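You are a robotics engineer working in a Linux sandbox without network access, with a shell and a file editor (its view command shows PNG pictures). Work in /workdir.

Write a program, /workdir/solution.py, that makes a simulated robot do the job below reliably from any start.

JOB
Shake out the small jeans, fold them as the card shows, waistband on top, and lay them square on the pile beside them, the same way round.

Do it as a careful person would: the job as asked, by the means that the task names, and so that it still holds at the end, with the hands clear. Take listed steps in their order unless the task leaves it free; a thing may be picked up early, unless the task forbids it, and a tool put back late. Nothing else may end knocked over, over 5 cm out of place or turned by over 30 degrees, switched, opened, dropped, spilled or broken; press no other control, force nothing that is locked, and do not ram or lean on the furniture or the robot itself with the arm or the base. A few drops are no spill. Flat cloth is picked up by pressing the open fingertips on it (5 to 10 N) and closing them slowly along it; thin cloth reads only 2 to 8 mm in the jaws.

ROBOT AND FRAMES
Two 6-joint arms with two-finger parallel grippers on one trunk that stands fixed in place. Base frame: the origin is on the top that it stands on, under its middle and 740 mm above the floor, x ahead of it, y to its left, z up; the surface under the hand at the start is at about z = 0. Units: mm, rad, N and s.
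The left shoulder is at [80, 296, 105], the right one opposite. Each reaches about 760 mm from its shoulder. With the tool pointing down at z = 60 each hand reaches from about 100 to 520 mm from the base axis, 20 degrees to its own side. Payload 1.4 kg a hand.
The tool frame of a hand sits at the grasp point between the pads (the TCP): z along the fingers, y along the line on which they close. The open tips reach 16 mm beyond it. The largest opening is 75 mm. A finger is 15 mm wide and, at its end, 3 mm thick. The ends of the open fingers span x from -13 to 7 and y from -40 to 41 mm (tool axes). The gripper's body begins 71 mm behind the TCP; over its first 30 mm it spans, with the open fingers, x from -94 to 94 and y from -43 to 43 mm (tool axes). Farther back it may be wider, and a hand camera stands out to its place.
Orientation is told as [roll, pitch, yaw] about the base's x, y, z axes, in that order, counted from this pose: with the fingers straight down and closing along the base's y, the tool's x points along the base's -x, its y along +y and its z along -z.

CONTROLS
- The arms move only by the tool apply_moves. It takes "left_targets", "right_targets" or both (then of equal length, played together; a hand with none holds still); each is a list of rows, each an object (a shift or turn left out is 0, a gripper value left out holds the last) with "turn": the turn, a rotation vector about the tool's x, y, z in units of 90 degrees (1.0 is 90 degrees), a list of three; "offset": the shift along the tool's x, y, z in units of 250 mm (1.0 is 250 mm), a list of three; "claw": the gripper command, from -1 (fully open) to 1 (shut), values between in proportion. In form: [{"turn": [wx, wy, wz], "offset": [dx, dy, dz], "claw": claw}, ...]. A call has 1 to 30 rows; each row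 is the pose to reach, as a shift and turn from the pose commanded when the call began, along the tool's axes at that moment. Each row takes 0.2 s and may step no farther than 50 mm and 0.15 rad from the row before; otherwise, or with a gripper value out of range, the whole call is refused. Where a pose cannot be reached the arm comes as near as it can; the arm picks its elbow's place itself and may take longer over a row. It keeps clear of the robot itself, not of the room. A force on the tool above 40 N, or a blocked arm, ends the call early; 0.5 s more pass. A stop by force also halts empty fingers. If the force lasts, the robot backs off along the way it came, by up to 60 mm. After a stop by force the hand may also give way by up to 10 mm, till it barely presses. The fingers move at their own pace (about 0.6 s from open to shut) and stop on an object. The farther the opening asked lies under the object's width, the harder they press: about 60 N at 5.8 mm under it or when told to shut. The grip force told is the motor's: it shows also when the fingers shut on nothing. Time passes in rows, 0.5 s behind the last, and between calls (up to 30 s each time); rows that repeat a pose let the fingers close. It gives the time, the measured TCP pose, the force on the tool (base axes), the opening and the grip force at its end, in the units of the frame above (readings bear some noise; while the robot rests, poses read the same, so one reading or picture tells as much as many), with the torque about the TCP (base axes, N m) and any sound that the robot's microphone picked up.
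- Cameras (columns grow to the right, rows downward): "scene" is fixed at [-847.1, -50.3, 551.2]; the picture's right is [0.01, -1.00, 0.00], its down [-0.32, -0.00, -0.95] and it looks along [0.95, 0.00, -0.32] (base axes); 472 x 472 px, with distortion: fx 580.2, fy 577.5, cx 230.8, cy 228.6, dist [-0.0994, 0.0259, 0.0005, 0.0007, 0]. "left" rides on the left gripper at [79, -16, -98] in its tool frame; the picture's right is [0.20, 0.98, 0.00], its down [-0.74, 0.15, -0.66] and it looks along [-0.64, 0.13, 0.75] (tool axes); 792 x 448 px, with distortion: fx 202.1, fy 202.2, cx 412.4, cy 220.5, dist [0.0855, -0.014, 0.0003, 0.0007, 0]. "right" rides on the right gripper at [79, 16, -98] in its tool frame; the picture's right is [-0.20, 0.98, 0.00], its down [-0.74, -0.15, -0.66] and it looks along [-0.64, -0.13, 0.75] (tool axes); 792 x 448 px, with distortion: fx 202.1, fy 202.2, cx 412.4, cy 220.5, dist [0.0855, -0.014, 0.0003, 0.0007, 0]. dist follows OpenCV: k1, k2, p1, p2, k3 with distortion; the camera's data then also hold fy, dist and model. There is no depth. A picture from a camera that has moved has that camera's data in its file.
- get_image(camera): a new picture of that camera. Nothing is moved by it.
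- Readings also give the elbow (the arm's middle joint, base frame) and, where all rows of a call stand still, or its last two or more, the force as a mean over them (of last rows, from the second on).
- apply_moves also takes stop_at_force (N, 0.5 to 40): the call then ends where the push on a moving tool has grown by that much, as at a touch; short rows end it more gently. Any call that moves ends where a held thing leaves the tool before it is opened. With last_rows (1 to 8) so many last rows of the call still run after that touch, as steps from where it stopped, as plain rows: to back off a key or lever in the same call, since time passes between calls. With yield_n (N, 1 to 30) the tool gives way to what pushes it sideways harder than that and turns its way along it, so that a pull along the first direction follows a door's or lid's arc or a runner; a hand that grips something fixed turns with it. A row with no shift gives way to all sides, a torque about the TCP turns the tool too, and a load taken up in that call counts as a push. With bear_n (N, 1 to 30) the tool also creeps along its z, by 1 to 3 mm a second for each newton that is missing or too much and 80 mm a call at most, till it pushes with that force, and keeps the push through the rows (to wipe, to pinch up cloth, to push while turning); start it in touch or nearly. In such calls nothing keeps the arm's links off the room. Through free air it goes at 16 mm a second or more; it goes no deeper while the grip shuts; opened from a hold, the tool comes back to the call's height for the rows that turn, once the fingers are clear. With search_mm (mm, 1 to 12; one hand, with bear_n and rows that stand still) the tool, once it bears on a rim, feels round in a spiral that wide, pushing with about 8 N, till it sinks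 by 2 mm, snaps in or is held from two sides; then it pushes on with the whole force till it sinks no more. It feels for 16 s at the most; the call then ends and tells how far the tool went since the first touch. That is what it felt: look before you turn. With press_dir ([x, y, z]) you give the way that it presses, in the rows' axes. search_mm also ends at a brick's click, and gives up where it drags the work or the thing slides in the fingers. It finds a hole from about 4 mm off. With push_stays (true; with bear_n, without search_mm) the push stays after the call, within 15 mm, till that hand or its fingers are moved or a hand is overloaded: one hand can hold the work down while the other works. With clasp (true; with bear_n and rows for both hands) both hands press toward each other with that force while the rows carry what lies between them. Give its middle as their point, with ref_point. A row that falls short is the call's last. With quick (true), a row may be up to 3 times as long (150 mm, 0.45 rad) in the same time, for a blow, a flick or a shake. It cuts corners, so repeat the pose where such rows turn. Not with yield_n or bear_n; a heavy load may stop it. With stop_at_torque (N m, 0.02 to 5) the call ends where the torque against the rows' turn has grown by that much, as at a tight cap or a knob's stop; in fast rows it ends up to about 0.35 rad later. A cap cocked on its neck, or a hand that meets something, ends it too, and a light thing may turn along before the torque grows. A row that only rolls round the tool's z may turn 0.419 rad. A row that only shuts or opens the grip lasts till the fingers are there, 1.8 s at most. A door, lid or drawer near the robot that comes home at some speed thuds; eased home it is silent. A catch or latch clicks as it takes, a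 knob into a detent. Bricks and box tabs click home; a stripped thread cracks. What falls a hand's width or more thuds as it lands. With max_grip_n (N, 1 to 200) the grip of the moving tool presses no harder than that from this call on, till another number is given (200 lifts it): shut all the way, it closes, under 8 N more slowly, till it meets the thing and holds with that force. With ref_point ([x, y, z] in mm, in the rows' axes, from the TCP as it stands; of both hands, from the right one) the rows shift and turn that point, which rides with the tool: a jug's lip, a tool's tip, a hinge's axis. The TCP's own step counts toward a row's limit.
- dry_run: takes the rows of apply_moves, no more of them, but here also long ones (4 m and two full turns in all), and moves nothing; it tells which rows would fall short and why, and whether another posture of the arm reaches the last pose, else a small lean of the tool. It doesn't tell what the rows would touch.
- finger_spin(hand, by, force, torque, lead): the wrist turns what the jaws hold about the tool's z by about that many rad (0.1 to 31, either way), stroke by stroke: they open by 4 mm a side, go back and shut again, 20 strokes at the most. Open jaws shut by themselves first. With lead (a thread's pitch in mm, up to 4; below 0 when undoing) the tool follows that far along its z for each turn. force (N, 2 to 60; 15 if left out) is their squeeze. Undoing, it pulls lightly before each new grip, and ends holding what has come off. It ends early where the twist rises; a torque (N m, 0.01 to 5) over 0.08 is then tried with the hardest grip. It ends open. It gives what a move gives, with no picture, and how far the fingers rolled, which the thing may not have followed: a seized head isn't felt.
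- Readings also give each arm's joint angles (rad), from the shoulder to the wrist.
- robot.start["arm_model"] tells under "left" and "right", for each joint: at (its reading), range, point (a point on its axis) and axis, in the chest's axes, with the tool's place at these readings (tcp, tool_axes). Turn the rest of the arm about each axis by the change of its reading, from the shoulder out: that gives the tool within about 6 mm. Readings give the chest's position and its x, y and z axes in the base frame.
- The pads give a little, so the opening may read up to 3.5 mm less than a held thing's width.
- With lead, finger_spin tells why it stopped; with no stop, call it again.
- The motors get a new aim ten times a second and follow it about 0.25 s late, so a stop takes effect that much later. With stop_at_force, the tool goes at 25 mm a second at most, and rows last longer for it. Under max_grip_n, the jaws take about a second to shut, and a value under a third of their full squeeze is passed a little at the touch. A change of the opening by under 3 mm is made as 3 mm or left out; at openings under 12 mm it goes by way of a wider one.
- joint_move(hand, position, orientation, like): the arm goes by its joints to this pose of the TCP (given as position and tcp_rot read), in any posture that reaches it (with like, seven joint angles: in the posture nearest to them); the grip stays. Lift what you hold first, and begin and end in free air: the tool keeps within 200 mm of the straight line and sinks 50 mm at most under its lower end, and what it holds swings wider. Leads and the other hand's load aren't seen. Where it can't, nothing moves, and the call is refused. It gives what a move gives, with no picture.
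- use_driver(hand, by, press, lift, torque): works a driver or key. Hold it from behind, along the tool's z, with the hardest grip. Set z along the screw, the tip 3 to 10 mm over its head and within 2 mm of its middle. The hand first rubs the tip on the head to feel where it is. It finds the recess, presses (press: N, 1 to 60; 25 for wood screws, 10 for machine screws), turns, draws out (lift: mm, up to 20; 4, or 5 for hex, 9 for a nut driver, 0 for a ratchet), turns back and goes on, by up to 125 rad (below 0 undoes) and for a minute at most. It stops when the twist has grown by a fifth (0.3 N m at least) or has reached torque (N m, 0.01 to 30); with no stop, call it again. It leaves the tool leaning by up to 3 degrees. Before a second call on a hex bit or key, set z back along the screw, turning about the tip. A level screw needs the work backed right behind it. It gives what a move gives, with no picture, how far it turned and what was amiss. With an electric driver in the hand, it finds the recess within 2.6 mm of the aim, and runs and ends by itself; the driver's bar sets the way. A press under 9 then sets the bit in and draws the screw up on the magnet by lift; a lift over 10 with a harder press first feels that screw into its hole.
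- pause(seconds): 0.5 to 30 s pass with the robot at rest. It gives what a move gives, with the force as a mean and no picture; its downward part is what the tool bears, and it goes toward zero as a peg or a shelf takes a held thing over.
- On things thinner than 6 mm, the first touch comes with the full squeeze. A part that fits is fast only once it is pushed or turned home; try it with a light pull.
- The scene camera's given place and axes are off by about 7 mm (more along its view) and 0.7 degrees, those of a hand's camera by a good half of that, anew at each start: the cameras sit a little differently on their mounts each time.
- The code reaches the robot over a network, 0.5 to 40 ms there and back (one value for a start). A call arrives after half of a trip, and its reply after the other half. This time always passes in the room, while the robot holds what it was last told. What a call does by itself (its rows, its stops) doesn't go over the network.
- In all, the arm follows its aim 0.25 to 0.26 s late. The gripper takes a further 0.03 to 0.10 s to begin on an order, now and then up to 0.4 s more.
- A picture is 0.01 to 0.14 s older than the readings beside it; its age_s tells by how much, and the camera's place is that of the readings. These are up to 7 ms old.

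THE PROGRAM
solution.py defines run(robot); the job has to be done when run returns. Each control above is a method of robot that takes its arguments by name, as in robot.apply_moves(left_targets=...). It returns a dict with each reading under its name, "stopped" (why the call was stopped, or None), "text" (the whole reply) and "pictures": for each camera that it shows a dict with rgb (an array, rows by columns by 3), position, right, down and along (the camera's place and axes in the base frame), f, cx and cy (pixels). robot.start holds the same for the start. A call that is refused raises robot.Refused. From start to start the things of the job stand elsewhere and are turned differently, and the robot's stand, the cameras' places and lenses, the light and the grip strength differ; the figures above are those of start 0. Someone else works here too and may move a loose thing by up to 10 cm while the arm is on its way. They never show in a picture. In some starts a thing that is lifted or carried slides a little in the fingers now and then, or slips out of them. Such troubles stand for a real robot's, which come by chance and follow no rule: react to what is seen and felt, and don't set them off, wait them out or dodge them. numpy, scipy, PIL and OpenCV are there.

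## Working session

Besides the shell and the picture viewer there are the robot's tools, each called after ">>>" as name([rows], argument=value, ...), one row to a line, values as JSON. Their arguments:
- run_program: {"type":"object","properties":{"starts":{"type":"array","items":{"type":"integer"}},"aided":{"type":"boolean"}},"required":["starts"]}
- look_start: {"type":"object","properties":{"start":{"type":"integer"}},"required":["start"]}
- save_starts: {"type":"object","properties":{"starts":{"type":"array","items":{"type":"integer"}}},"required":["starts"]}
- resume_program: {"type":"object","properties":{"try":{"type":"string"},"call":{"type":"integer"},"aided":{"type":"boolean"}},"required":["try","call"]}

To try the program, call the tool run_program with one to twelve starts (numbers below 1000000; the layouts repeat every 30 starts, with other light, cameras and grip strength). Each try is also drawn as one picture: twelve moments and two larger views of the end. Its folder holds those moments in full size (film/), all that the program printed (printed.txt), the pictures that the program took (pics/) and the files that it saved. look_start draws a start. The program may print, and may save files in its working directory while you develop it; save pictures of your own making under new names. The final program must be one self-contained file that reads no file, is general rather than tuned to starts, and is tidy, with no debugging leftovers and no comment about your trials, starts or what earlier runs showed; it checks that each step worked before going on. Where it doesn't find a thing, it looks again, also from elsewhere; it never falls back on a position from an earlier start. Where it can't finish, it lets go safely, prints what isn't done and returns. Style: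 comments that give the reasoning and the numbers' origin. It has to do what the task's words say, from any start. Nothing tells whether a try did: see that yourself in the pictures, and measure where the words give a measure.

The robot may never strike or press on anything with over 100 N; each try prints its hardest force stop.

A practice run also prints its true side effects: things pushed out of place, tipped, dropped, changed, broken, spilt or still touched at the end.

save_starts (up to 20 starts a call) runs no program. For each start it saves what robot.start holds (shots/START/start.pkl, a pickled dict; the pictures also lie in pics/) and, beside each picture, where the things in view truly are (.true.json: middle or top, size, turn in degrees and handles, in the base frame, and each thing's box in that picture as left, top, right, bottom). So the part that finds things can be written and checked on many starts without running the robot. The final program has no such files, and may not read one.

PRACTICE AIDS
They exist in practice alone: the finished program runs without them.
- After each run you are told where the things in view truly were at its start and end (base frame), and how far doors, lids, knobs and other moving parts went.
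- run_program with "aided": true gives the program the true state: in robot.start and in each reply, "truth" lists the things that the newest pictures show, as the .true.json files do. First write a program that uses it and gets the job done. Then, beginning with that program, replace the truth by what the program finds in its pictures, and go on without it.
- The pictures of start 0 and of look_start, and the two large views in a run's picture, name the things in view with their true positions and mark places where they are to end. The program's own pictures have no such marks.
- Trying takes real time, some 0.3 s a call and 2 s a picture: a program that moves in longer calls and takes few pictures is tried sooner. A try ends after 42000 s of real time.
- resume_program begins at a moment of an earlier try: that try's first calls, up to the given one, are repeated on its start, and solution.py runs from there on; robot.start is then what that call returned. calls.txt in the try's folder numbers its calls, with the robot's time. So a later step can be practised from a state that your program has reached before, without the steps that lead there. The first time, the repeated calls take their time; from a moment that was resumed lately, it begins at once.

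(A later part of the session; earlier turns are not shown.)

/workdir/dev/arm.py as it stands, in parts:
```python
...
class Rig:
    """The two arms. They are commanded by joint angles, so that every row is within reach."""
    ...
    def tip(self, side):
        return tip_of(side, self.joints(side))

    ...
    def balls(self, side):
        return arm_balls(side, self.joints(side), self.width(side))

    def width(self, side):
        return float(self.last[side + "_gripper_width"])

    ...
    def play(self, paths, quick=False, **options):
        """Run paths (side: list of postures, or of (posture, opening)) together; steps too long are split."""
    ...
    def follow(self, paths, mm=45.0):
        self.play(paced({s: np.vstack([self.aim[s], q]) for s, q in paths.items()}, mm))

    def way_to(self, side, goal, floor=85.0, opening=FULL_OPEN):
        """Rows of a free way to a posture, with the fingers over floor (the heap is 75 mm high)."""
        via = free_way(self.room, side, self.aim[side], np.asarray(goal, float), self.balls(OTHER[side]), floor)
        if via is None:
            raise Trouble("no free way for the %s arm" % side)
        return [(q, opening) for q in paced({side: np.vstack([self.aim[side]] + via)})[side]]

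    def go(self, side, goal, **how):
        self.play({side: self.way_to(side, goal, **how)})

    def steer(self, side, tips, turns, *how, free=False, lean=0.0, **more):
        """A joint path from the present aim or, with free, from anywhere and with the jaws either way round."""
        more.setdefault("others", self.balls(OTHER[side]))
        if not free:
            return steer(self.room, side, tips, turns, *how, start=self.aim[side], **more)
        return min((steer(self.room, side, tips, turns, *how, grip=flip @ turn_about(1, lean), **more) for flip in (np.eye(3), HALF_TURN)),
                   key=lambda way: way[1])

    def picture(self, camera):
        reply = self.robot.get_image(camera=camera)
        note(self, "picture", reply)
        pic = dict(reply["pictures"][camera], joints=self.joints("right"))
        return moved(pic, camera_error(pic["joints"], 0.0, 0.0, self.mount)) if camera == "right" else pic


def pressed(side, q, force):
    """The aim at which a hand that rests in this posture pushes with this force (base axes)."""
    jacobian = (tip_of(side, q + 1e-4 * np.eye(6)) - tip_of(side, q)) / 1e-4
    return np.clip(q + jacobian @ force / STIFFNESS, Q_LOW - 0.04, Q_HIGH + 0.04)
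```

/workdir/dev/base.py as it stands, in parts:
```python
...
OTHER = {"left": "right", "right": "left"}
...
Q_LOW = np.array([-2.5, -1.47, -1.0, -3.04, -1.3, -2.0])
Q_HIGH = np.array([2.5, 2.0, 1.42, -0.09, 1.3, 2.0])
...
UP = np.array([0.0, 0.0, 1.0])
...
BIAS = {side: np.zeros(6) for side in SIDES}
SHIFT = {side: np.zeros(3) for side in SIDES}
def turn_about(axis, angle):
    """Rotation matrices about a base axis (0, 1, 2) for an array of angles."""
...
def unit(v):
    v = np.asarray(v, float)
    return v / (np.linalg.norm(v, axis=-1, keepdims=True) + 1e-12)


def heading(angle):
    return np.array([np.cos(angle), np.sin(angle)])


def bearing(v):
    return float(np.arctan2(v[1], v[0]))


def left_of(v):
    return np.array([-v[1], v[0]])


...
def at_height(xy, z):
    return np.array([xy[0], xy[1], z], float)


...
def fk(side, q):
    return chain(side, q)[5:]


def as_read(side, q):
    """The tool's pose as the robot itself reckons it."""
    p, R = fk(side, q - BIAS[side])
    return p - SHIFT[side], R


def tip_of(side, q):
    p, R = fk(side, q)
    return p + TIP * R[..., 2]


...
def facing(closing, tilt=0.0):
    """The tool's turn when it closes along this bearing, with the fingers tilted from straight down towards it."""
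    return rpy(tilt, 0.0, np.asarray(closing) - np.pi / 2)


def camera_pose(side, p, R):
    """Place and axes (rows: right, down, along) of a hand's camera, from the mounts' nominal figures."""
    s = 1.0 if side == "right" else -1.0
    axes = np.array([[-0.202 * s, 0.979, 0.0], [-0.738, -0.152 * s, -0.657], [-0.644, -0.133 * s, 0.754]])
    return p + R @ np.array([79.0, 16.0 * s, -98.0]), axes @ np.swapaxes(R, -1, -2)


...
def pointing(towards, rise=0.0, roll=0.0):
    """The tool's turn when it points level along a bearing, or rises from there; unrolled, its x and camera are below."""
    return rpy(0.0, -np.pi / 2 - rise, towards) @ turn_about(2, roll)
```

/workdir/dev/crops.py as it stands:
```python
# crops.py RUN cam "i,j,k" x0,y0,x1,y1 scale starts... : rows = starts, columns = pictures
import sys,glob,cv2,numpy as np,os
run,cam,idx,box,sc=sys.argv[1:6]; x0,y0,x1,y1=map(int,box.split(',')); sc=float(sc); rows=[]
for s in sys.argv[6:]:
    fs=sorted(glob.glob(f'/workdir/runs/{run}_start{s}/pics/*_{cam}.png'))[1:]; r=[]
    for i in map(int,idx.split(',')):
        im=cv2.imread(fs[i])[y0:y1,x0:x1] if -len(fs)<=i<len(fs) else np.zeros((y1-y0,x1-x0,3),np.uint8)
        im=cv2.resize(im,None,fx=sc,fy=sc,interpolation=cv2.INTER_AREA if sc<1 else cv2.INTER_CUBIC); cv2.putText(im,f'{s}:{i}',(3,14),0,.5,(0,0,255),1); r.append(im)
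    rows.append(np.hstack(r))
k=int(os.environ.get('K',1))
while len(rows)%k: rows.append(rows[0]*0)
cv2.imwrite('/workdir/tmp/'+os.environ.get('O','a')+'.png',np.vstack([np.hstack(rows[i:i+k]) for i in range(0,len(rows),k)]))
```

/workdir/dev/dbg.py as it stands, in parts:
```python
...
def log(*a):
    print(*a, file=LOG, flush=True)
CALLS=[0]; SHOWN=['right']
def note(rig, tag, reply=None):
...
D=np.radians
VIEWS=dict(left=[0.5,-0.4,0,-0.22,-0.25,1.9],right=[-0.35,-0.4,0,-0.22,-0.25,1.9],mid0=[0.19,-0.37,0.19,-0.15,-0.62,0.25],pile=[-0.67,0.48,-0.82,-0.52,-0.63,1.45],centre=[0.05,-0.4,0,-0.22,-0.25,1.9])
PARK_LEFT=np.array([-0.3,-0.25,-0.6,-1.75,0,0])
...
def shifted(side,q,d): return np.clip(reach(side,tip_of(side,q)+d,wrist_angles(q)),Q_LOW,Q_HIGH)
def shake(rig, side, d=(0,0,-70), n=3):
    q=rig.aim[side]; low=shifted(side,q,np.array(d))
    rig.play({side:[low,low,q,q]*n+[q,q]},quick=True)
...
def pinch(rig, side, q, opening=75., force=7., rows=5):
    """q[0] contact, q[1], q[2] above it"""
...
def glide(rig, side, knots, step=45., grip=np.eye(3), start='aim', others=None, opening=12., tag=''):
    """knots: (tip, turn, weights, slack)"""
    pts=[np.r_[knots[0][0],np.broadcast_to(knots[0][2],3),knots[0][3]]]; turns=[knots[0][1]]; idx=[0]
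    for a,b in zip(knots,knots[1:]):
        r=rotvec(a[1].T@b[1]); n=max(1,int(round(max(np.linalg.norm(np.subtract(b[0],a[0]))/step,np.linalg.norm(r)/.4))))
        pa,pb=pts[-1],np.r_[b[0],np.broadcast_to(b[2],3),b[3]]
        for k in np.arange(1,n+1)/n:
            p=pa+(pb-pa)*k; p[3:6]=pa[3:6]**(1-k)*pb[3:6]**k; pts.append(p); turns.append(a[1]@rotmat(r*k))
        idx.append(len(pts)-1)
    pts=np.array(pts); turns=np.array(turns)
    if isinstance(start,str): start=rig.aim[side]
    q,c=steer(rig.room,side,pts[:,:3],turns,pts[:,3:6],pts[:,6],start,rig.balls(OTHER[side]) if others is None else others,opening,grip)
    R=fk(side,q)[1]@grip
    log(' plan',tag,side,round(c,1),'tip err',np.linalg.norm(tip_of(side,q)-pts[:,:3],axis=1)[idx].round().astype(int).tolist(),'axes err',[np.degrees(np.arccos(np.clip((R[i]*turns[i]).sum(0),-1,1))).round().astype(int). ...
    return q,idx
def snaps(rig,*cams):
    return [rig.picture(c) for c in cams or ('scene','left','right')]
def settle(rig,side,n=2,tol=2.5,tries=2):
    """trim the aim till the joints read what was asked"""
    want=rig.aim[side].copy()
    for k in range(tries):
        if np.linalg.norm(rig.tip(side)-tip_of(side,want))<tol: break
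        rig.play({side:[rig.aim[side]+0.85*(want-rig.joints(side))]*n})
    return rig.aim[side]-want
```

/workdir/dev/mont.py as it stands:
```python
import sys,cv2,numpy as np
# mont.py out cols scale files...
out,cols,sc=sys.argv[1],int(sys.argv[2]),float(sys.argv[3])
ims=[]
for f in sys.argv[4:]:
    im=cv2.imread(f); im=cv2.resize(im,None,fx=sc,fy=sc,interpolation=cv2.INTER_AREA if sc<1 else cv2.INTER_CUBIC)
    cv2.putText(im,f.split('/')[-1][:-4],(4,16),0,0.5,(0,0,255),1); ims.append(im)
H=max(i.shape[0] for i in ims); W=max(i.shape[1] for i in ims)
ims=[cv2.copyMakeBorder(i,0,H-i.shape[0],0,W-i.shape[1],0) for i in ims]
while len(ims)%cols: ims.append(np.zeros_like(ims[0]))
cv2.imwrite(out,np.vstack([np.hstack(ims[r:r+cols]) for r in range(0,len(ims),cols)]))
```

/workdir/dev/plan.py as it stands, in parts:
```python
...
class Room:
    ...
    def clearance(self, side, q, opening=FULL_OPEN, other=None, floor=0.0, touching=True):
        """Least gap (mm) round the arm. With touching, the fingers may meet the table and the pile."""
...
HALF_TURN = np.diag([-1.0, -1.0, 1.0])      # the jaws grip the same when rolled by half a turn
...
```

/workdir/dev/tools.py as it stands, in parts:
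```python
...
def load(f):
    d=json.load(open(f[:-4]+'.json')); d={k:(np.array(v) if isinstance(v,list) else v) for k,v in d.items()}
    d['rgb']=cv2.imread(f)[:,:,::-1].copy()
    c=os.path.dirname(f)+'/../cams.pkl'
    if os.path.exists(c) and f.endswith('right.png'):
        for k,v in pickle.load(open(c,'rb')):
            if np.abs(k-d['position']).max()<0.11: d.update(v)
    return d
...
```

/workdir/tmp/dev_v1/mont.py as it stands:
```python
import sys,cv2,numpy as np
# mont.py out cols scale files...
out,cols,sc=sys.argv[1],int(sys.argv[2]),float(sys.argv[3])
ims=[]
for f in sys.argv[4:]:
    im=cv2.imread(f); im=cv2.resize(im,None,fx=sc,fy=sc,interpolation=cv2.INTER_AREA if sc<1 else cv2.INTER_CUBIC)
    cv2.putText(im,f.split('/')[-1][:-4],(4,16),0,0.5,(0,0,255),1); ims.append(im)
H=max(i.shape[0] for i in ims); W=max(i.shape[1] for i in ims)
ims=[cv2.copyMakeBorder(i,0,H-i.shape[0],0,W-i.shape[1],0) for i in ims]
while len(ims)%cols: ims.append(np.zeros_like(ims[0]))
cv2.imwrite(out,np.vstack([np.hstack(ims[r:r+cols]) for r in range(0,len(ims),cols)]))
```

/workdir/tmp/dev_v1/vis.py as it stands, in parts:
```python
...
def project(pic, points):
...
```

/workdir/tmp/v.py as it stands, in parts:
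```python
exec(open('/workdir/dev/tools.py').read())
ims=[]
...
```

View /workdir/tmp/a.png

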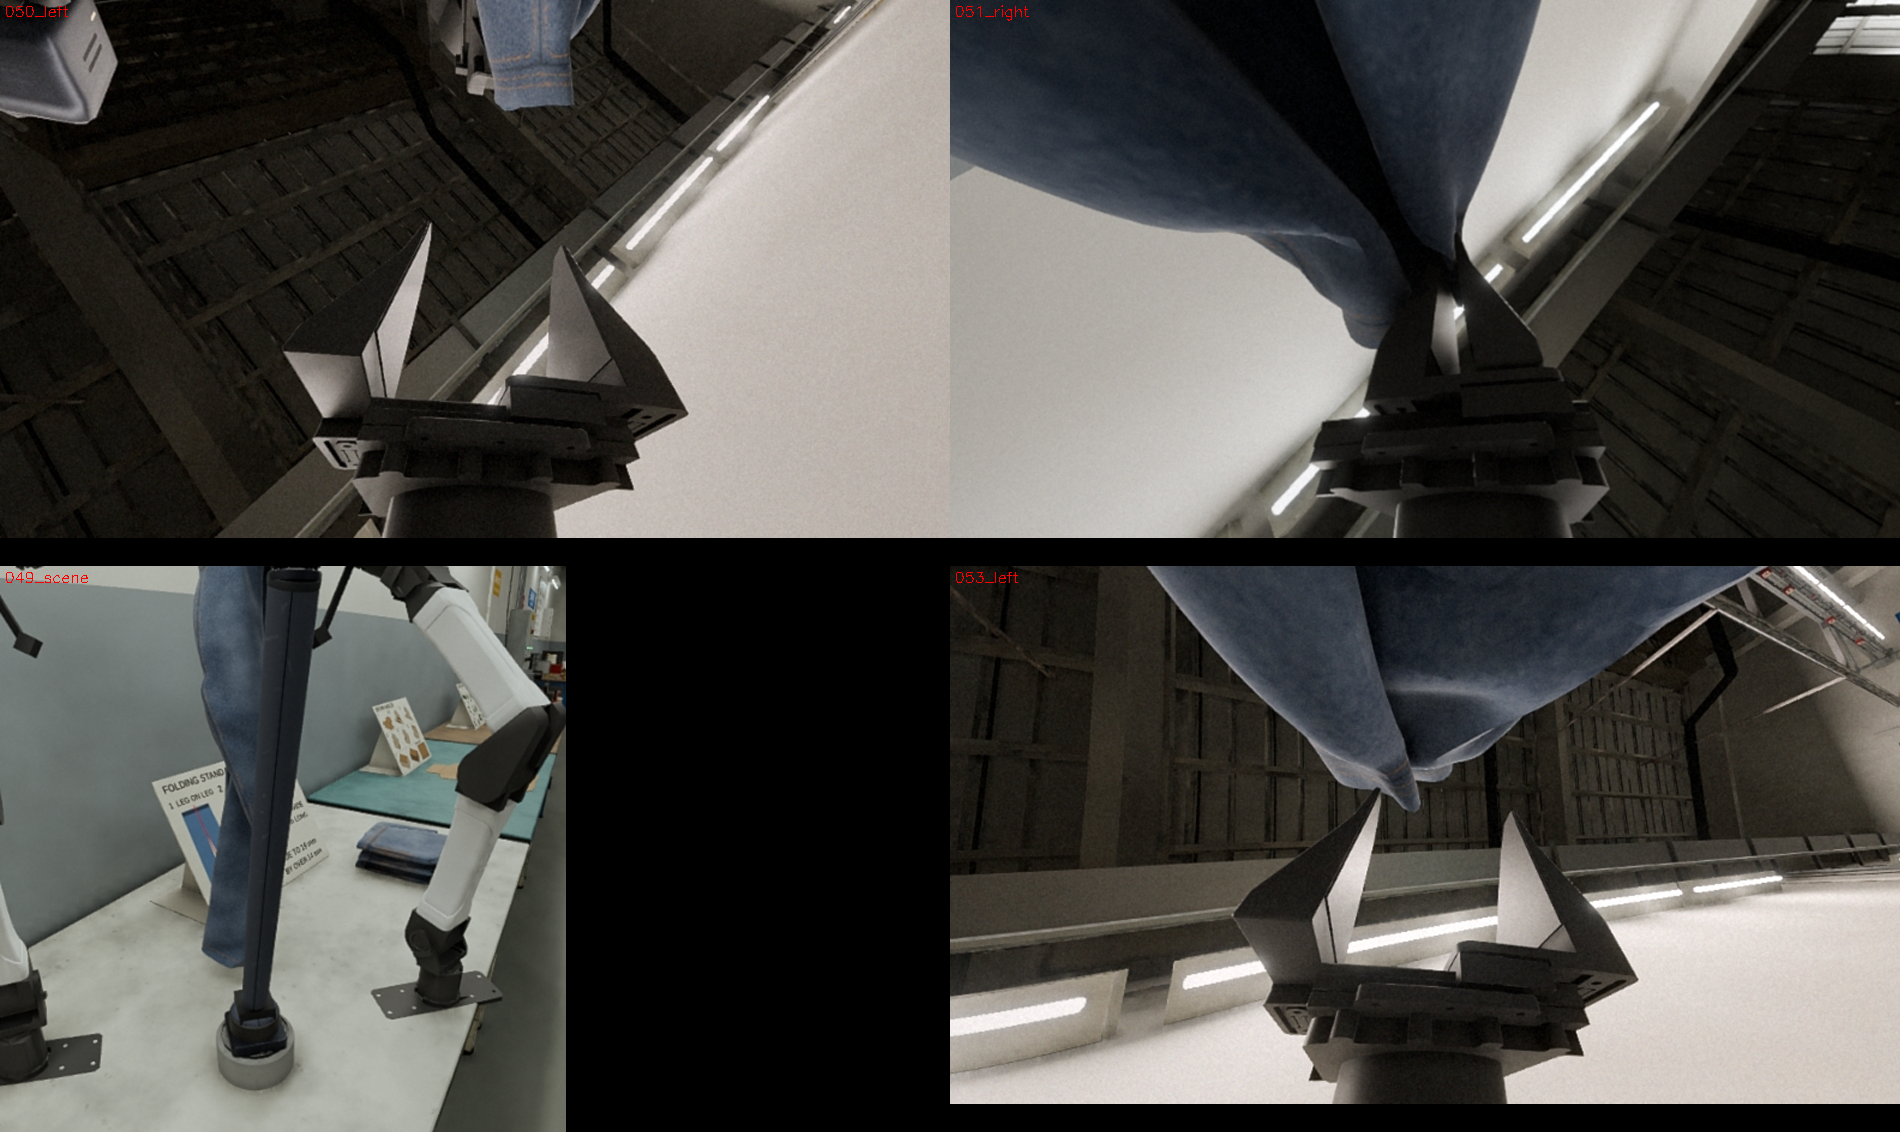

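```bash
cd /workdir/dev
cat >> dbg.py <<'E'
def run_no():
    try: return int(os.getcwd().split('/')[-1][:3])
    except ValueError: return int(os.environ.get('RUN',0))
def watch(rig,side,target,place):
    """a posture whose camera looks at target from about place, target in the free upper part of the picture"""
    def cost(q):
        p,R=fk(side,q); c,A=camera_pose(side,p,R); d=A@unit(np.array(target,float)-c)
        return np.r_[(c-place)/60,(d-unit([0,-.45,1]))*10,A[0][2]*0+A[1][2]*2,max(25-rig.room.clearance(side,q,14.,rig.balls(OTHER[side]),85.,False),0)/3]
    rng=np.random.default_rng(0); best=min((least_squares(cost,rng.uniform(Q_LOW,Q_HIGH)*.5+np.array([0,0,0,-.75,0,0]),bounds=(Q_LOW,Q_HIGH),max_nfev=60) for k in range(8)),key=lambda f:f.cost)
    log(' watch',best.cost.round(1),best.x.round(2),camera_pose(side,*fk(side,best.x))[0].round()); return best.x
def hook(rig,side,edge,out,d,layers,rest,opening=None,force=7.,cap=25.,tag='hook',lean=0.,flip=None,grip=np.eye(3)):
    """edge pinch: inner fingertip stays d inside the edge, the outer one sweeps the table. rest(R, tip) gives the knots that follow."""
    h=2.1*layers+1.5; az=bearing(out); W0=opening or min(75.,d+28.); I=at_height(edge-d*out,h)
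    def at(w,F):
        th=min(np.arcsin(min(1,h/w)),D(cap)); R=facing(az,-th); return I+R[:,1]*w/2+UP*.5,R@F@turn_about(1,-lean)
    plans=[]
    for F in (np.eye(3),HALF_TURN) if flip is None else (flip,):
        p,R=at(W0,F); pe,Re=at(2.1*layers*1.5,F)
        plans.append((glide(rig,side,[(p+85*UP,R,(4,1,1),4),(p+40*UP,R,20,1),(p,R,30,1),(pe,Re,30,1),(pe+45*UP,Re,5,2)]+rest(F),start=None,tag=tag),COST[0],F))
    (q,i),_,F=min(plans,key=lambda a:a[1])
    ws=np.arange(W0,0,-8.)[1:]; poses=[at(max(w+3,2.1*layers*1.5),F) for w in ws]
    qs,_=steer(rig.room,side,[a[0] for a in poses],[a[1] for a in poses],60,.5,q[i[2]],None,12.)
    rig.play({side:rig.way_to(side,q[0],opening=W0,floor=70)+[q[i[1]]]+[shifted(side,q[i[2]],22*UP)]*2})
    off=settle(rig,side,tol=2.); c=q[i[2]]
    rig.play({side:[shifted(side,c,10*UP)+off,c+off,pressed(side,c+off,-(force-1)*UP)]})
    log('  contact err',(rig.tip(side)-tip_of(side,c)).round(1)); rig.picture(side)
    J=lambda k,a:pressed(side,shifted(side,a,fk(side,a)[1][:,0]*0.7*(-1)**k)+off,-force*UP)
    rows=[(J(k,a),w) for k,(a,w) in enumerate(zip(qs,ws))]+[(J(len(qs),qs[-1]),0.),J(len(qs)+1,qs[-1])]
    try: rig.play({side:rows})
    except Trouble as e:
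        log('  trouble',e); rig.play({side:[(rows[-2][0],0.),rows[-1]]})
    log('HELD',rig.width(side),'err',(rig.tip(side)-tip_of(side,qs[-1])).round(1)); rig.picture(side)
    return q[i[3]:],[k-i[3] for k in i[5:]]
E
python3 - <<'E'
s=open('dbg.py').read()
s=s.replace("    R=fk(side,q)[1]@grip\n","    R=fk(side,q)[1]@grip; COST[0]=c\n").replace("CALLS=[0];","CALLS=[0]; COST=[0];")
open('dbg.py','w').write(s)
E
cat > r2.py <<'E'

def resumed112(robot):
    rig=Rig(robot)
    BIAS['right']=np.array([0,1.39003747e-03,-1.88148188e-03,-2.27665118e-02,-5.80600289e-02,5.78500531e-02]); SHIFT['right']=np.array([-5.869,-12.241,2.189]); rig.mount=np.array([3.997,.152,-2.95,3.446e-03,1.325e-03,8.68e-04])
    if 'fake' not in os.getcwd():
        for s,q in (('left',PARK_LEFT),('right',np.array(VIEWS['centre'],float))): rig.aim[s]=q; rig.sent[s]=as_read(s,q)
    rig.opening['right']=14.
    a=heading(D(-49)); rig.room.card=(np.array([532.,-91])-96.5*left_of(a),a); rig.room.pile=(np.array([494.,-481]),heading(D(45)),123,98,77)
    return rig
@guarded
def run(robot):
    rig=resumed112(robot); V=run_no()
    rig.go('left',watch(rig,'left',(290,-200,330),np.array([250,130,420.])),opening=14.)
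    if robot.start['t']>80 or V==99:
        c1,c2=np.array([343.,-223]),np.array([366.,-134]); out=-left_of(unit(c2-c1)); e=np.array([355.,-178])+out*6
        up=lambda F:[(np.array([300,-170,300.]),facing(bearing(out),D(30))@F,(1,.1,.1),10),(np.array([250,-130,650.]),facing(bearing(out),D(100))@F,(2,.1,.1),10)]
        q,i=hook(rig,'right',e,out,(22,40)[V%2],4,up)
        rig.follow({'right':q[:i[0]+1]}); snaps(rig); rig.follow({'right':q[i[0]:]}); shake(rig,'right',n=2); snaps(rig)
        return
    c1,c2=np.array([278.,-334]),np.array([360.,-139]); n=left_of(unit(c2-c1)); g=np.array([303.,-226]); out=bearing(-n); lean=D((0,35)[V%2]); ax=(4,2,2)
    C=lambda dip:pointing(out,D(-dip))
    q,i=glide(rig,'right',[(at_height(g,5),C(90),30,1),(at_height(g,45),C(90),20,1),(at_height(g,90),C(85),(4,1,1),4),(at_height(g,160),C(80),ax,4),(at_height(g+10*n,280),C(60),ax,6),(at_height(g+30*n,400),C(40),ax,10),(at_height(g+50*n,520),C(30),ax,10),(at_height(g+70*n,625),C(25),ax,5)],start=None,grip=turn_about(1,lean),tag='ridge')
    pinch(rig,'right',q,70.); a=0
    for b in i[3:]:
        rig.follow({'right':q[a:b+1]}); snaps(rig); a=b
    shake(rig,'right',n=2); snaps(rig)
E
./mk.sh base.py plan.py arm.py vis.py see.py cal.py dbg.py r2.py; cd ..; for r in 14 15 99; do RUN=$r python3 dev/fake.py 112; cut -c1-330 tmp/fake_start112/log.txt | grep -v pic | sed 's/F \[[^]]*\]//g'; done;  O=a S=2 B=200,420,-330,-60 Z=14 python3 dev/grid.py 012 "6" 112
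```

```text
 watch 0.0 [-1.25 -0.66  0.47 -1.16 -0.09  1.95] [250. 130. 420.]
1 move t 5.3 wall 0 | tip [396, -296, 107]  w 75.0 
 plan ridge right 28.7 tip err [0, 0, 0, 0, 0, 1, 2, 1] axes err [[0, 0, 0], [0, 0, 0], [0, 1, 2], [4, 3, 5], [5, 11, 12], [3, 30, 30], [11, 63, 62], [14, 75, 75]]
2 move t 7.0 wall 1 | tip [303, -226, 27]  w 70.0 
  hover err [0. 0. 0.] dq [ 0.  0. -0.  0. -0.  0.]
3 move t 8.1 wall 1 | tip [302, -229, -3]  w 70.0 
  contact err [-0.7 -2.8 -7.7]
4 move t 9.8 wall 1 | tip [302, -230, -5]  w 8.0 
HELD 8.0 err [-0.9 -3.6 -9.7]
5 move t 11.1 wall 1 | tip [303, -226, 160]  w 8.0 
9 move t 12.2 wall 1 | tip [294, -222, 280]  w 8.0 
13 move t 13.5 wall 1 | tip [276, -215, 400]  w 8.0 
17 move t 15.0 wall 1 | tip [259, -207, 519]  w 8.0   reach right 3 -0.02 reach right 4 -0.02
21 move t 16.1 wall 1 | tip [239, -199, 625]  w 8.0   reach right 0 -0.02 reach right 1 -0.02 reach right 2 -0.04
25 move t 18.6 wall 1 | tip [239, -199, 625]  w 8.0   reach right 0 -0.04 reach right 1 -0.04 reach right 2 -0.04 reach right 3 -0.04 reach right 4 -0.04 reach right 5 -0.04 reach right 6 -0.04 reach right 7 -0.04 reach right 8 -0.04 reach right 9 -0.04
 watch 0.0 [-1.25 -0.66  0.47 -1.16 -0.09  1.95] [250. 130. 420.]
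1 move t 5.3 wall 0 | tip [396, -296, 107]  w 75.0 
 plan ridge right 10.7 tip err [0, 0, 0, 0, 0, 1, 3, 1] axes err [[0, 0, 0], [0, 0, 0], [0, 0, 0], [2, 1, 2], [5, 8, 7], [10, 20, 18], [15, 24, 24], [12, 25, 26]]
2 move t 7.8 wall 1 | tip [303, -226, 27]  w 70.0 
  hover err [-0.  0. -0.] dq [0. 0. 0. 0. 0. 0.]
3 move t 8.9 wall 1 | tip [285, -231, -8]  w 70.0 
  contact err [-17.6  -4.8 -12.8]
4 move t 10.6 wall 1 | tip [281, -232, -11]  w 8.0 
HELD 8.0 err [-22.5  -6.2 -16. ]
5 move t 12.1 wall 1 | tip [303, -226, 160]  w 8.0 
9 move t 13.2 wall 1 | tip [294, -222, 280]  w 8.0 
13 move t 14.3 wall 1 | tip [277, -215, 400]  w 8.0 
17 move t 15.4 wall 1 | tip [259, -206, 520]  w 8.0 
21 move t 16.5 wall 1 | tip [239, -199, 625]  w 8.0 
25 move t 19.0 wall 1 | tip [239, -199, 625]  w 8.0 
 watch 0.0 [-1.25 -0.66  0.47 -1.16 -0.09  1.95] [250. 130. 420.]
1 move t 5.3 wall 0 | tip [396, -296, 107]  w 75.0 
 plan hook right 5.3 tip err [0, 0, 0, 0, 0, 0, 1] axes err [[4, 5, 6], [3, 3, 3], [3, 2, 2], [3, 4, 5], [4, 6, 7], [17, 21, 17], [26, 16, 23]]
 plan hook right 5.4 tip err [0, 0, 0, 0, 0, 0, 1] axes err [[2, 4, 5], [0, 1, 1], [1, 0, 1], [3, 3, 4], [2, 5, 6], [8, 14, 15], [30, 8, 29]]
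2 move t 9.0 wall 3 | tip [355, -178, 27]  w 68.0 
3 move t 10.1 wall 3 | tip [349, -186, -7]  w 68.0 
  contact err [ -5.9  -7.8 -12.4]
5 move t 12.6 wall 3 | tip [333, -179, -8]  w 8.0 
HELD 8.0 err [  5.7  -8.3 -16.2]
7 move t 15.3 wall 3 | tip [300, -170, 300]  w 8.0 
11 move t 17.6 wall 3 | tip [250, -130, 649]  w 8.0 
12 move t 20.1 wall 3 | tip [250, -130, 649]  w 8.0 
```

View /workdir/tmp/a.png

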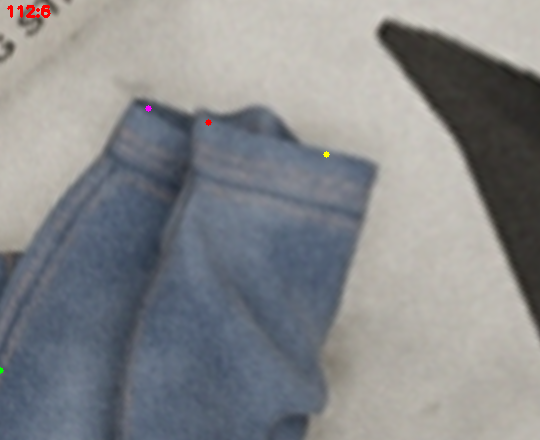

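```bash
cd /workdir/dev; sed -n 1,200p base_v1.py | grep -n -A32 "^def ik" | head -60; grep -n "Q_LOW\|Q_HIGH" base_v1.py | head -4; python3 -c "
import pickle;s=pickle.load(open('../shots/22/start.pkl','rb'));print([(j['at'],j['range']) for j in s['arm_model']['right']['joints']] if 'joints' in s['arm_model']['right'] else s['arm_model']['right'])"
```

```text
97:def ik(side, p, R):
98-    """Joint angles for tool poses, and their least distance from a limit (rad; below 0: out of reach)."""
99-    w = np.asarray(p, float) - R @ WRIST_TO_TCP - BASE[side]
100-    a = np.arctan2(w[..., 1], w[..., 0])
101-    M = turn_about(2, -a) @ R @ TOOL_DOWN
102-    side_turn = np.arcsin(np.clip(M[..., 1, 2], -1, 1))
103-    pitch = np.arctan2(M[..., 0, 2], M[..., 2, 2])
104-    pitch = np.where(pitch > 2.0, pitch - 2 * np.pi, pitch)
105-    roll = -np.arctan2(M[..., 1, 0], M[..., 1, 1])
106-    out = np.hypot(w[..., 0], w[..., 1])
107-    r = out + WRIST_DROP * np.sin(pitch) - SHOULDER_OUT
108-    z = w[..., 2] + WRIST_DROP * np.cos(pitch) - SHOULDER_UP
109-    fore, d = np.linalg.norm(FOREARM), np.hypot(r, z)
110-    q1 = np.arctan2(r, z) - np.arccos(np.clip((UPPER_ARM ** 2 + d ** 2 - fore ** 2) / (2 * UPPER_ARM * d), -1, 1))
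111-    q2 = (np.pi / 2 + np.arctan2(FOREARM[2], FOREARM[0])
112-          - np.arccos(np.clip((UPPER_ARM ** 2 + fore ** 2 - d ** 2) / (2 * UPPER_ARM * fore), -1, 1)))
113-    q = np.stack([a, q1, q2, pitch - q1 - q2, side_turn, roll], -1)
114-    room = np.minimum(q - Q_LOW, Q_HIGH - q)
115-    room[..., 4] -= 0.15            # with the wrist turned fully aside, pitch and roll fall into one line
116-    # The arm is nearly singular when stretched, or with the wrist over its own base.
117-    return q, np.minimum(room.min(-1), np.minimum((UPPER_ARM + fore - d) / 100.0, (out - 90.0) / 200.0))
118-
119-
120-def camera_pose(side, p, R):
121-    """Place and axes (rows: right, down, along) of a hand's camera, from the mounts' nominal figures."""
122-    s = 1.0 if side == "right" else -1.0
123-    axes = np.array([[-0.202 * s, 0.979, 0.0], [-0.738, -0.152 * s, -0.657], [-0.644, -0.133 * s, 0.754]])
124-    return p + R @ np.array([79.0, 16.0 * s, -98.0]), axes @ np.swapaxes(R, -1, -2)
125-
126-
127-def arm_balls(side, q, opening=FULL_OPEN):
128-    """The arm as balls (centres, radii): 0-3 fingers, 4-12 the rest of the hand, then wrist and links."""
129-    shoulder, elbow, knuckle, wrist, Rw, p, R = chain(side, q)
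17:Q_LOW = np.array([-2.58, -1.535, -1.535, -3.106, -1.535, -2.059])
18:Q_HIGH = np.array([2.58, 2.059, 1.483, -0.035, 1.535, 2.059])
114:    room = np.minimum(q - Q_LOW, Q_HIGH - q)
{'at': [0.00803, 0.45413, 0.0, 1.28474, 1.43309, 1.5694, 0.00541], 'range': [[-2.58309, 3.01942], [-1.53589, 2.05949], [0.0, 0.0], [0.03491, 3.05433], [-1.53589, 1.53589], [0.03491, 3.10669], [-2.05949, 2.05949]], 'point': [[60.0, -300.0, -40.9], [80.0, -299.8, 0.0], [80.0, -299.8, 0.0], [195.8, -298.9, 237.3], [447.4, -296.8, 255.4], [484.6, -296.6, 180.3], [444.1, -296.8, 146.2]], 'axis': [[0.0, 0.0, 1.0], [-0.0081, 1.0, 0.0], [0.0, 0.0, 0.0], [-0.0081, 1.0, 0.0], [-0.0081, 1.0, 0.0], [-0.9995, -0.0081, 0.0303], [-0.0303, 0.0011, -0.9995]], 'slides': [False, False, False, False, False, False, False], 'tcp': [396.1, -296.8, 16.6], 'tool_axes': [[-0.9995, -0.0027, 0.0303], [-0.0026, 1.0, 0.0012], [-0.0303, 0.0011, -0.9995]]}
```

>>> resume_program(try="012_start112", call=29, aided=true)

```text
start 112: the program ran to its end; ended at 93 s after 28 calls; force stops 0; side effects: kid jeans is still touched; picture: runs/014_start112/film.png
truly, at the start (base frame, mm): small jeans middle [228.0, -111.0, 19.0], its own corners (two of the hem, then the upper outer ends) [[234.0, -402.0, 10.0], [323.0, -138.0, 5.0], [312.0, -142.0, 8.0], [219.0, -70.0, 2.0]], the middle of its top edge [301.0, -47.0, 3.0], 39% lying open; folded small jeans middle [494.0, -481.0, 64.0], turned -45.0 degrees; folded small jeans middle [484.0, -484.0, 39.0], turned -44.0 degrees; jeans folding card middle [532.0, -91.0, 133.0], turned -49.0 degrees; folded small jeans middle [495.0, -481.0, 13.0], turned -46.0 degrees
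truly, at the end (base frame, mm): small jeans middle [246.0, -194.0, 320.0], its own corners (two of the hem, then the upper outer ends) [[217.0, -160.0, 2.0], [248.0, -234.0, 14.0], [326.0, -216.0, 620.0], [306.0, -177.0, 606.0]], the middle of its top edge [234.0, -213.0, 636.0], 11% lying open
```

>>> resume_program(try="012_start112", call=29, aided=true)

```text
start 112: the program ran to its end; ended at 93 s after 28 calls; force stops 0; side effects: kid jeans is still touched; picture: runs/015_start112/film.png
truly, at the start (base frame, mm): small jeans middle [228.0, -111.0, 19.0], its own corners (two of the hem, then the upper outer ends) [[234.0, -402.0, 10.0], [323.0, -138.0, 5.0], [312.0, -142.0, 8.0], [219.0, -70.0, 2.0]], the middle of its top edge [301.0, -47.0, 3.0], 39% lying open; folded small jeans middle [494.0, -481.0, 64.0], turned -45.0 degrees; folded small jeans middle [484.0, -484.0, 39.0], turned -44.0 degrees; jeans folding card middle [532.0, -91.0, 133.0], turned -49.0 degrees; folded small jeans middle [495.0, -481.0, 13.0], turned -46.0 degrees
truly, at the end (base frame, mm): small jeans middle [241.0, -186.0, 314.0], its own corners (two of the hem, then the upper outer ends) [[210.0, -162.0, 2.0], [228.0, -213.0, 7.0], [315.0, -241.0, 608.0], [317.0, -174.0, 593.0]], the middle of its top edge [237.0, -181.0, 635.0], 11% lying open
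```

```bash
cd /workdir; for r in 014 015; do ls -l --time-style=full-iso runs/${r}_start112/{solution.py,log.txt} | cut -c30-; cut -c1-200 runs/${r}_start112/log.txt | grep -v "pic left\|pic right"; done; O=a python3 dev/crops.py 014 left 0,1,2,3,4,5 200,0,660,300 0.7 112;  O=b python3 dev/crops.py 015 left 0,1,2,3,4,5 200,0,660,300 0.7 112; ls runs/014_start112/pics/*left.png; python3 dev/mont.py tmp/a.png 4 0.6 runs/014_start112/pics/*left.png runs/015_start112/pics/*left.png
```

```text
6 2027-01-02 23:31:33.044486817 +0000 runs/014_start112/log.txt
5 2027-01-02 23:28:12.348878190 +0000 runs/014_start112/solution.py
 watch 0.0 [-1.25 -0.66  0.47 -1.16 -0.09  1.95] [250. 130. 420.]
1 move t 74.6 wall 4 | tip [323, -205, 320] F [0.9, -0.8, -0.5] w 14.2 
 plan ridge right 28.7 tip err [0, 0, 0, 0, 0, 1, 2, 1] axes err [[0, 0, 0], [0, 0, 0], [0, 1, 2], [4, 3, 5], [5, 11, 12], [3, 30, 30], [11, 63, 62], [14, 75, 75]]
2 move t 79.0 wall 10 | tip [303, -226, 29] F [0.0, 0.4, 0.2] w 69.6 
  hover err [-0.2 -0.2  2.3] dq [ 0.  -0.7  0.2  0.   0.1  0.2]
3 move t 80.2 wall 24 | tip [303, -227, 4] F [-0.2, -0.2, 6.8] w 69.6 
  contact err [-0.4 -0.7 -0.8]
4 move t 82.5 wall 61 | tip [304, -224, 5] F [0.0, 1.4, 6.3] w 6.6 
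HELD 6.6 err [ 0.7  1.7 -0.4]
5 move t 83.8 wall 77 | tip [299, -225, 154] F [-0.2, -0.5, -2.1] w 6.6 
6 pic scene {'top_z': 183, 'own_corners': [[249, -59, 2], [197, -106, 2], [347, -260, 81], [339, -226, 90]], 'neck': [318, -231, 173]}
9 move t 85.1 wall 97 | tip [291, -219, 270] F [0.7, 0.3, -0.5] w 6.6 
10 pic scene {'top_z': 303, 'own_corners': [[276, -67, 2], [249, -131, 2], [358, -262, 225], [347, -225, 222]], 'neck': [300, -222, 295]}
13 move t 86.6 wall 118 | tip [273, -216, 387] F [-0.4, 1.1, -2.8] w 6.6 
14 pic scene {'top_z': 417, 'own_corners': [[278, -68, 2], [292, -136, 2], [349, -258, 365], [338, -216, 350]], 'neck': [275, -220, 412]}
17 move t 88.4 wall 140 | tip [261, -209, 511] F [-0.6, 1.2, -0.5] w 6.6 
18 pic scene {'top_z': 536, 'own_corners': [[270, -97, 2], [343, -121, 2], [352, -221, 507], [330, -187, 491]], 'neck': [259, -223, 532]}
21 move t 89.7 wall 159 | tip [243, -203, 615] F [0.9, 1.1, -1.6] w 6.6 
22 pic scene {'top_z': 639, 'own_corners': [[218, -142, 2], [279, -228, 10], [302, -243, 613], [297, -190, 597]], 'neck': [225, -208, 631]}
25 move t 92.7 wall 196 | tip [237, -201, 620] F [-0.3, -1.2, -1.7] w 6.6 
26 pic scene {'top_z': 643, 'own_corners': [[224, -158, 3], [250, -233, 14], [328, -210, 622], [306, -175, 607]], 'neck': [234, -213, 636]}
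9 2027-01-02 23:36:31.332626428 +0000 runs/015_start112/log.txt
5 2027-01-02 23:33:02.644754457 +0000 runs/015_start112/solution.py
 watch 0.0 [-1.25 -0.66  0.47 -1.16 -0.09  1.95] [250. 130. 420.]
1 move t 74.6 wall 3 | tip [323, -205, 320] F [0.9, -0.8, -0.5] w 14.2 
 plan ridge right 10.7 tip err [0, 0, 0, 0, 0, 1, 3, 1] axes err [[0, 0, 0], [0, 0, 0], [0, 0, 0], [2, 1, 2], [5, 8, 7], [10, 20, 18], [15, 24, 24], [12, 25, 26]]
2 move t 79.2 wall 13 | tip [304, -225, 28] F [-0.5, -0.3, -0.2] w 69.6 
  hover err [0.7 1.2 0.5] dq [ 0.2  0.1 -0.1 -0.1  0.1  0. ]
3 move t 80.4 wall 29 | tip [303, -224, 7] F [-1.2, -0.7, 7.8] w 69.3 
  contact err [-0.1  1.9  2.5]
4 move t 82.7 wall 64 | tip [307, -221, 7] F [-0.5, 1.8, 8.7] w 6.3 
HELD 6.3 err [3.5 4.6 2.1]
5 move t 84.2 wall 86 | tip [298, -226, 151] F [0.3, 0.4, -2.9] w 5.9 
6 pic scene {'top_z': 178, 'own_corners': [[244, -59, 2], [189, -103, 2], [342, -260, 70], [340, -226, 85]], 'neck': [318, -226, 167]}
9 move t 85.8 wall 111 | tip [291, -217, 271] F [0.5, -1.0, -2.6] w 5.9 
10 pic scene {'top_z': 302, 'own_corners': [[273, -66, 2], [243, -128, 2], [363, -251, 216], [353, -216, 222]], 'neck': [304, -214, 293]}
13 move t 87.3 wall 133 | tip [276, -214, 392] F [-0.9, -0.1, -0.7] w 5.9 
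14 pic scene {'top_z': 423, 'own_corners': [[279, -68, 2], [296, -137, 2], [363, -234, 369], [345, -198, 358]], 'neck': [277, -204, 416]}
17 move t 88.6 wall 152 | tip [261, -207, 505] F [-0.5, -0.2, -2.9] w 5.9 
18 pic scene {'top_z': 531, 'own_corners': [[274, -95, 2], [343, -126, 2], [359, -200, 497], [335, -174, 476]], 'neck': [262, -191, 525]}
21 move t 90.0 wall 169 | tip [242, -196, 610] F [-0.1, 0.4, -2.5] w 5.9 
22 pic scene {'top_z': 637, 'own_corners': [[202, -154, 2], [235, -228, 4], [329, -220, 610], [318, -176, 587]], 'neck': [239, -178, 631]}
25 move t 92.7 wall 203 | tip [241, -199, 614] F [0.5, 0.7, -3.7] w 5.9 
26 pic scene {'top_z': 639, 'own_corners': [[218, -162, 2], [229, -221, 8], [317, -240, 608], [317, -176, 593]], 'neck': [237, -181, 635]}
runs/014_start112/pics/047_left.png
runs/014_start112/pics/051_left.png
runs/014_start112/pics/055_left.png
runs/014_start112/pics/059_left.png
runs/014_start112/pics/063_left.png
runs/014_start112/pics/067_left.png
```

View /workdir/tmp/a.png

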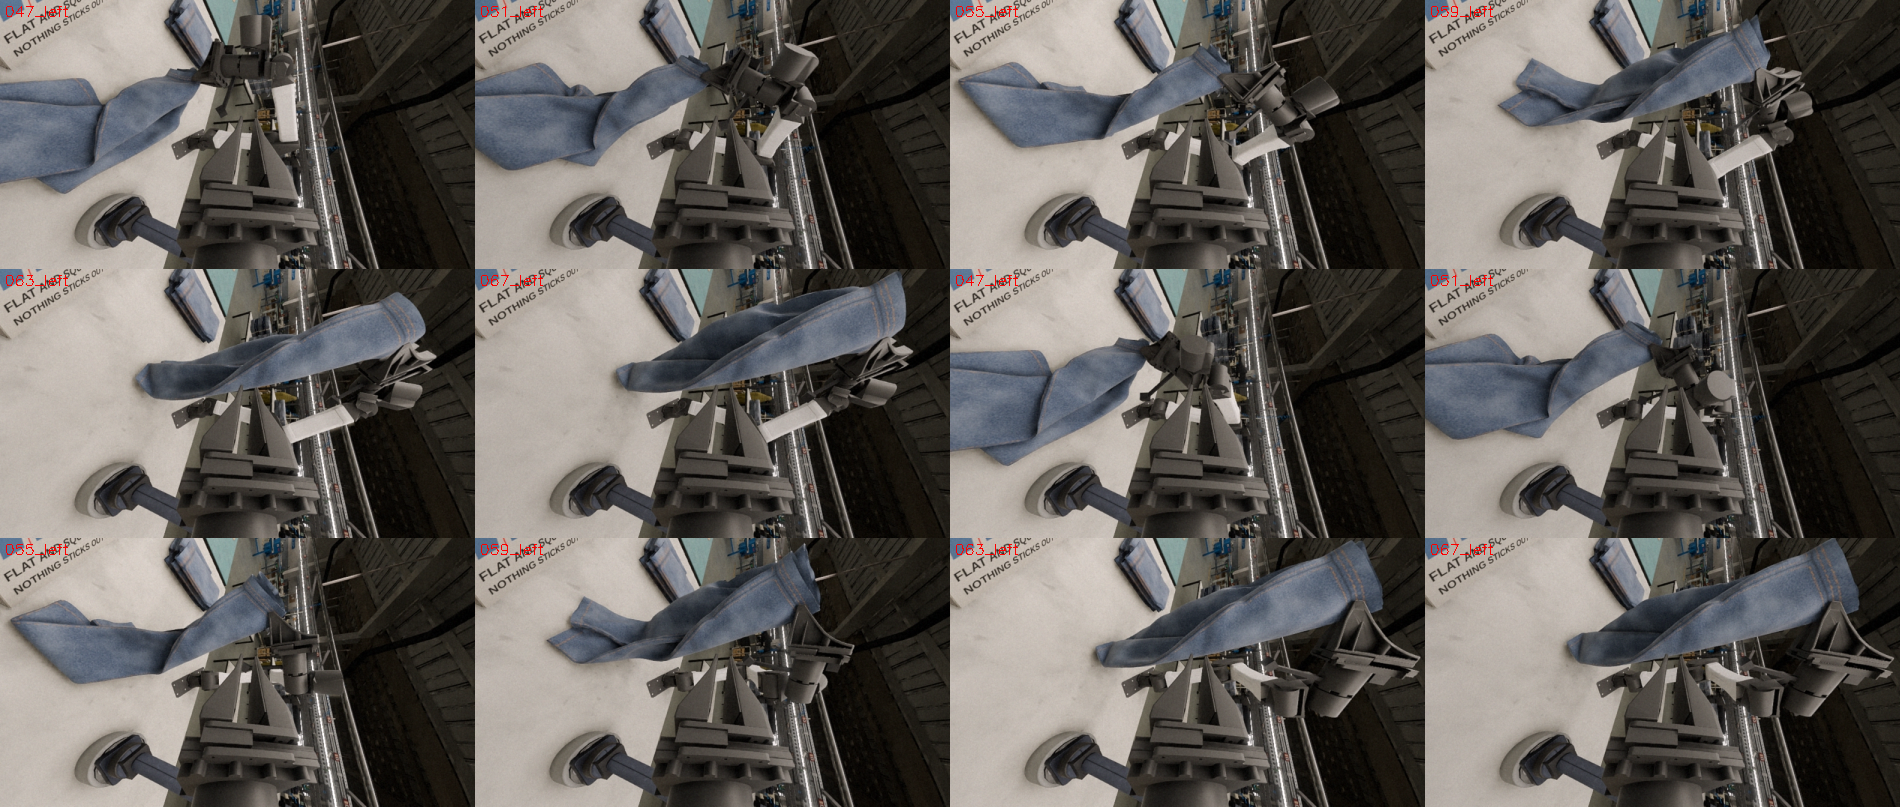

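```bash
cd /workdir
cat > dev/upright.py <<'E'
# upright.py out cols scale files: re-project hand pictures to an upright virtual camera looking at a target (env T=x,y,z ; F focal ; WH)
exec(open('/workdir/dev/tools.py').read())
out,cols=sys.argv[1],int(sys.argv[2]); T=np.array(list(map(float,os.environ.get('T','280,-200,330').split(',')))); W,H=map(int,os.environ.get('WH','300,620').split(',')); S=float(os.environ.get('S',.85)); ims=[]
for f in sys.argv[3:]:
    if not os.path.exists(f): ims.append(np.zeros((H,W,3),np.uint8)); continue
    p=load(f); n=unit((T-p['position'])*[1,1,0]); r=np.cross(n,UP)
    a,b=np.meshgrid((np.arange(W)-W/2)/S,(H/2-np.arange(H))/S); uv=project(p,T+a[...,None]*r+b[...,None]*UP).astype(np.float32)
    im=cv2.remap(p['rgb'][:,:,::-1],uv[...,0],uv[...,1],cv2.INTER_CUBIC)
    for z in range(0,701,100): y=int(H/2-(z-T[2])*S); cv2.line(im,(0,y),(12,y),(0,255,255)); cv2.putText(im,str(z),(14,y+4),0,.35,(0,255,255))
    cv2.putText(im,f.split('/')[-3].replace('_start',':')+' '+f.split('/')[-1][:5],(50,14),0,.45,(0,0,255)); ims.append(im)
while len(ims)%cols: ims.append(ims[0]*0)
cv2.imwrite('/workdir/tmp/'+out+'.png',np.vstack([np.hstack(ims[i:i+cols]) for i in range(0,len(ims),cols)]))
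E
python3 dev/upright.py a 6 runs/014_start112/pics/0{55,59,63,67}_left.png runs/014_start112/pics/0{58,66}_scene.png runs/015_start112/pics/0{55,59,63,67}_left.png runs/015_start112/pics/0{58,66}_scene.png
```

```text
(no output)
```

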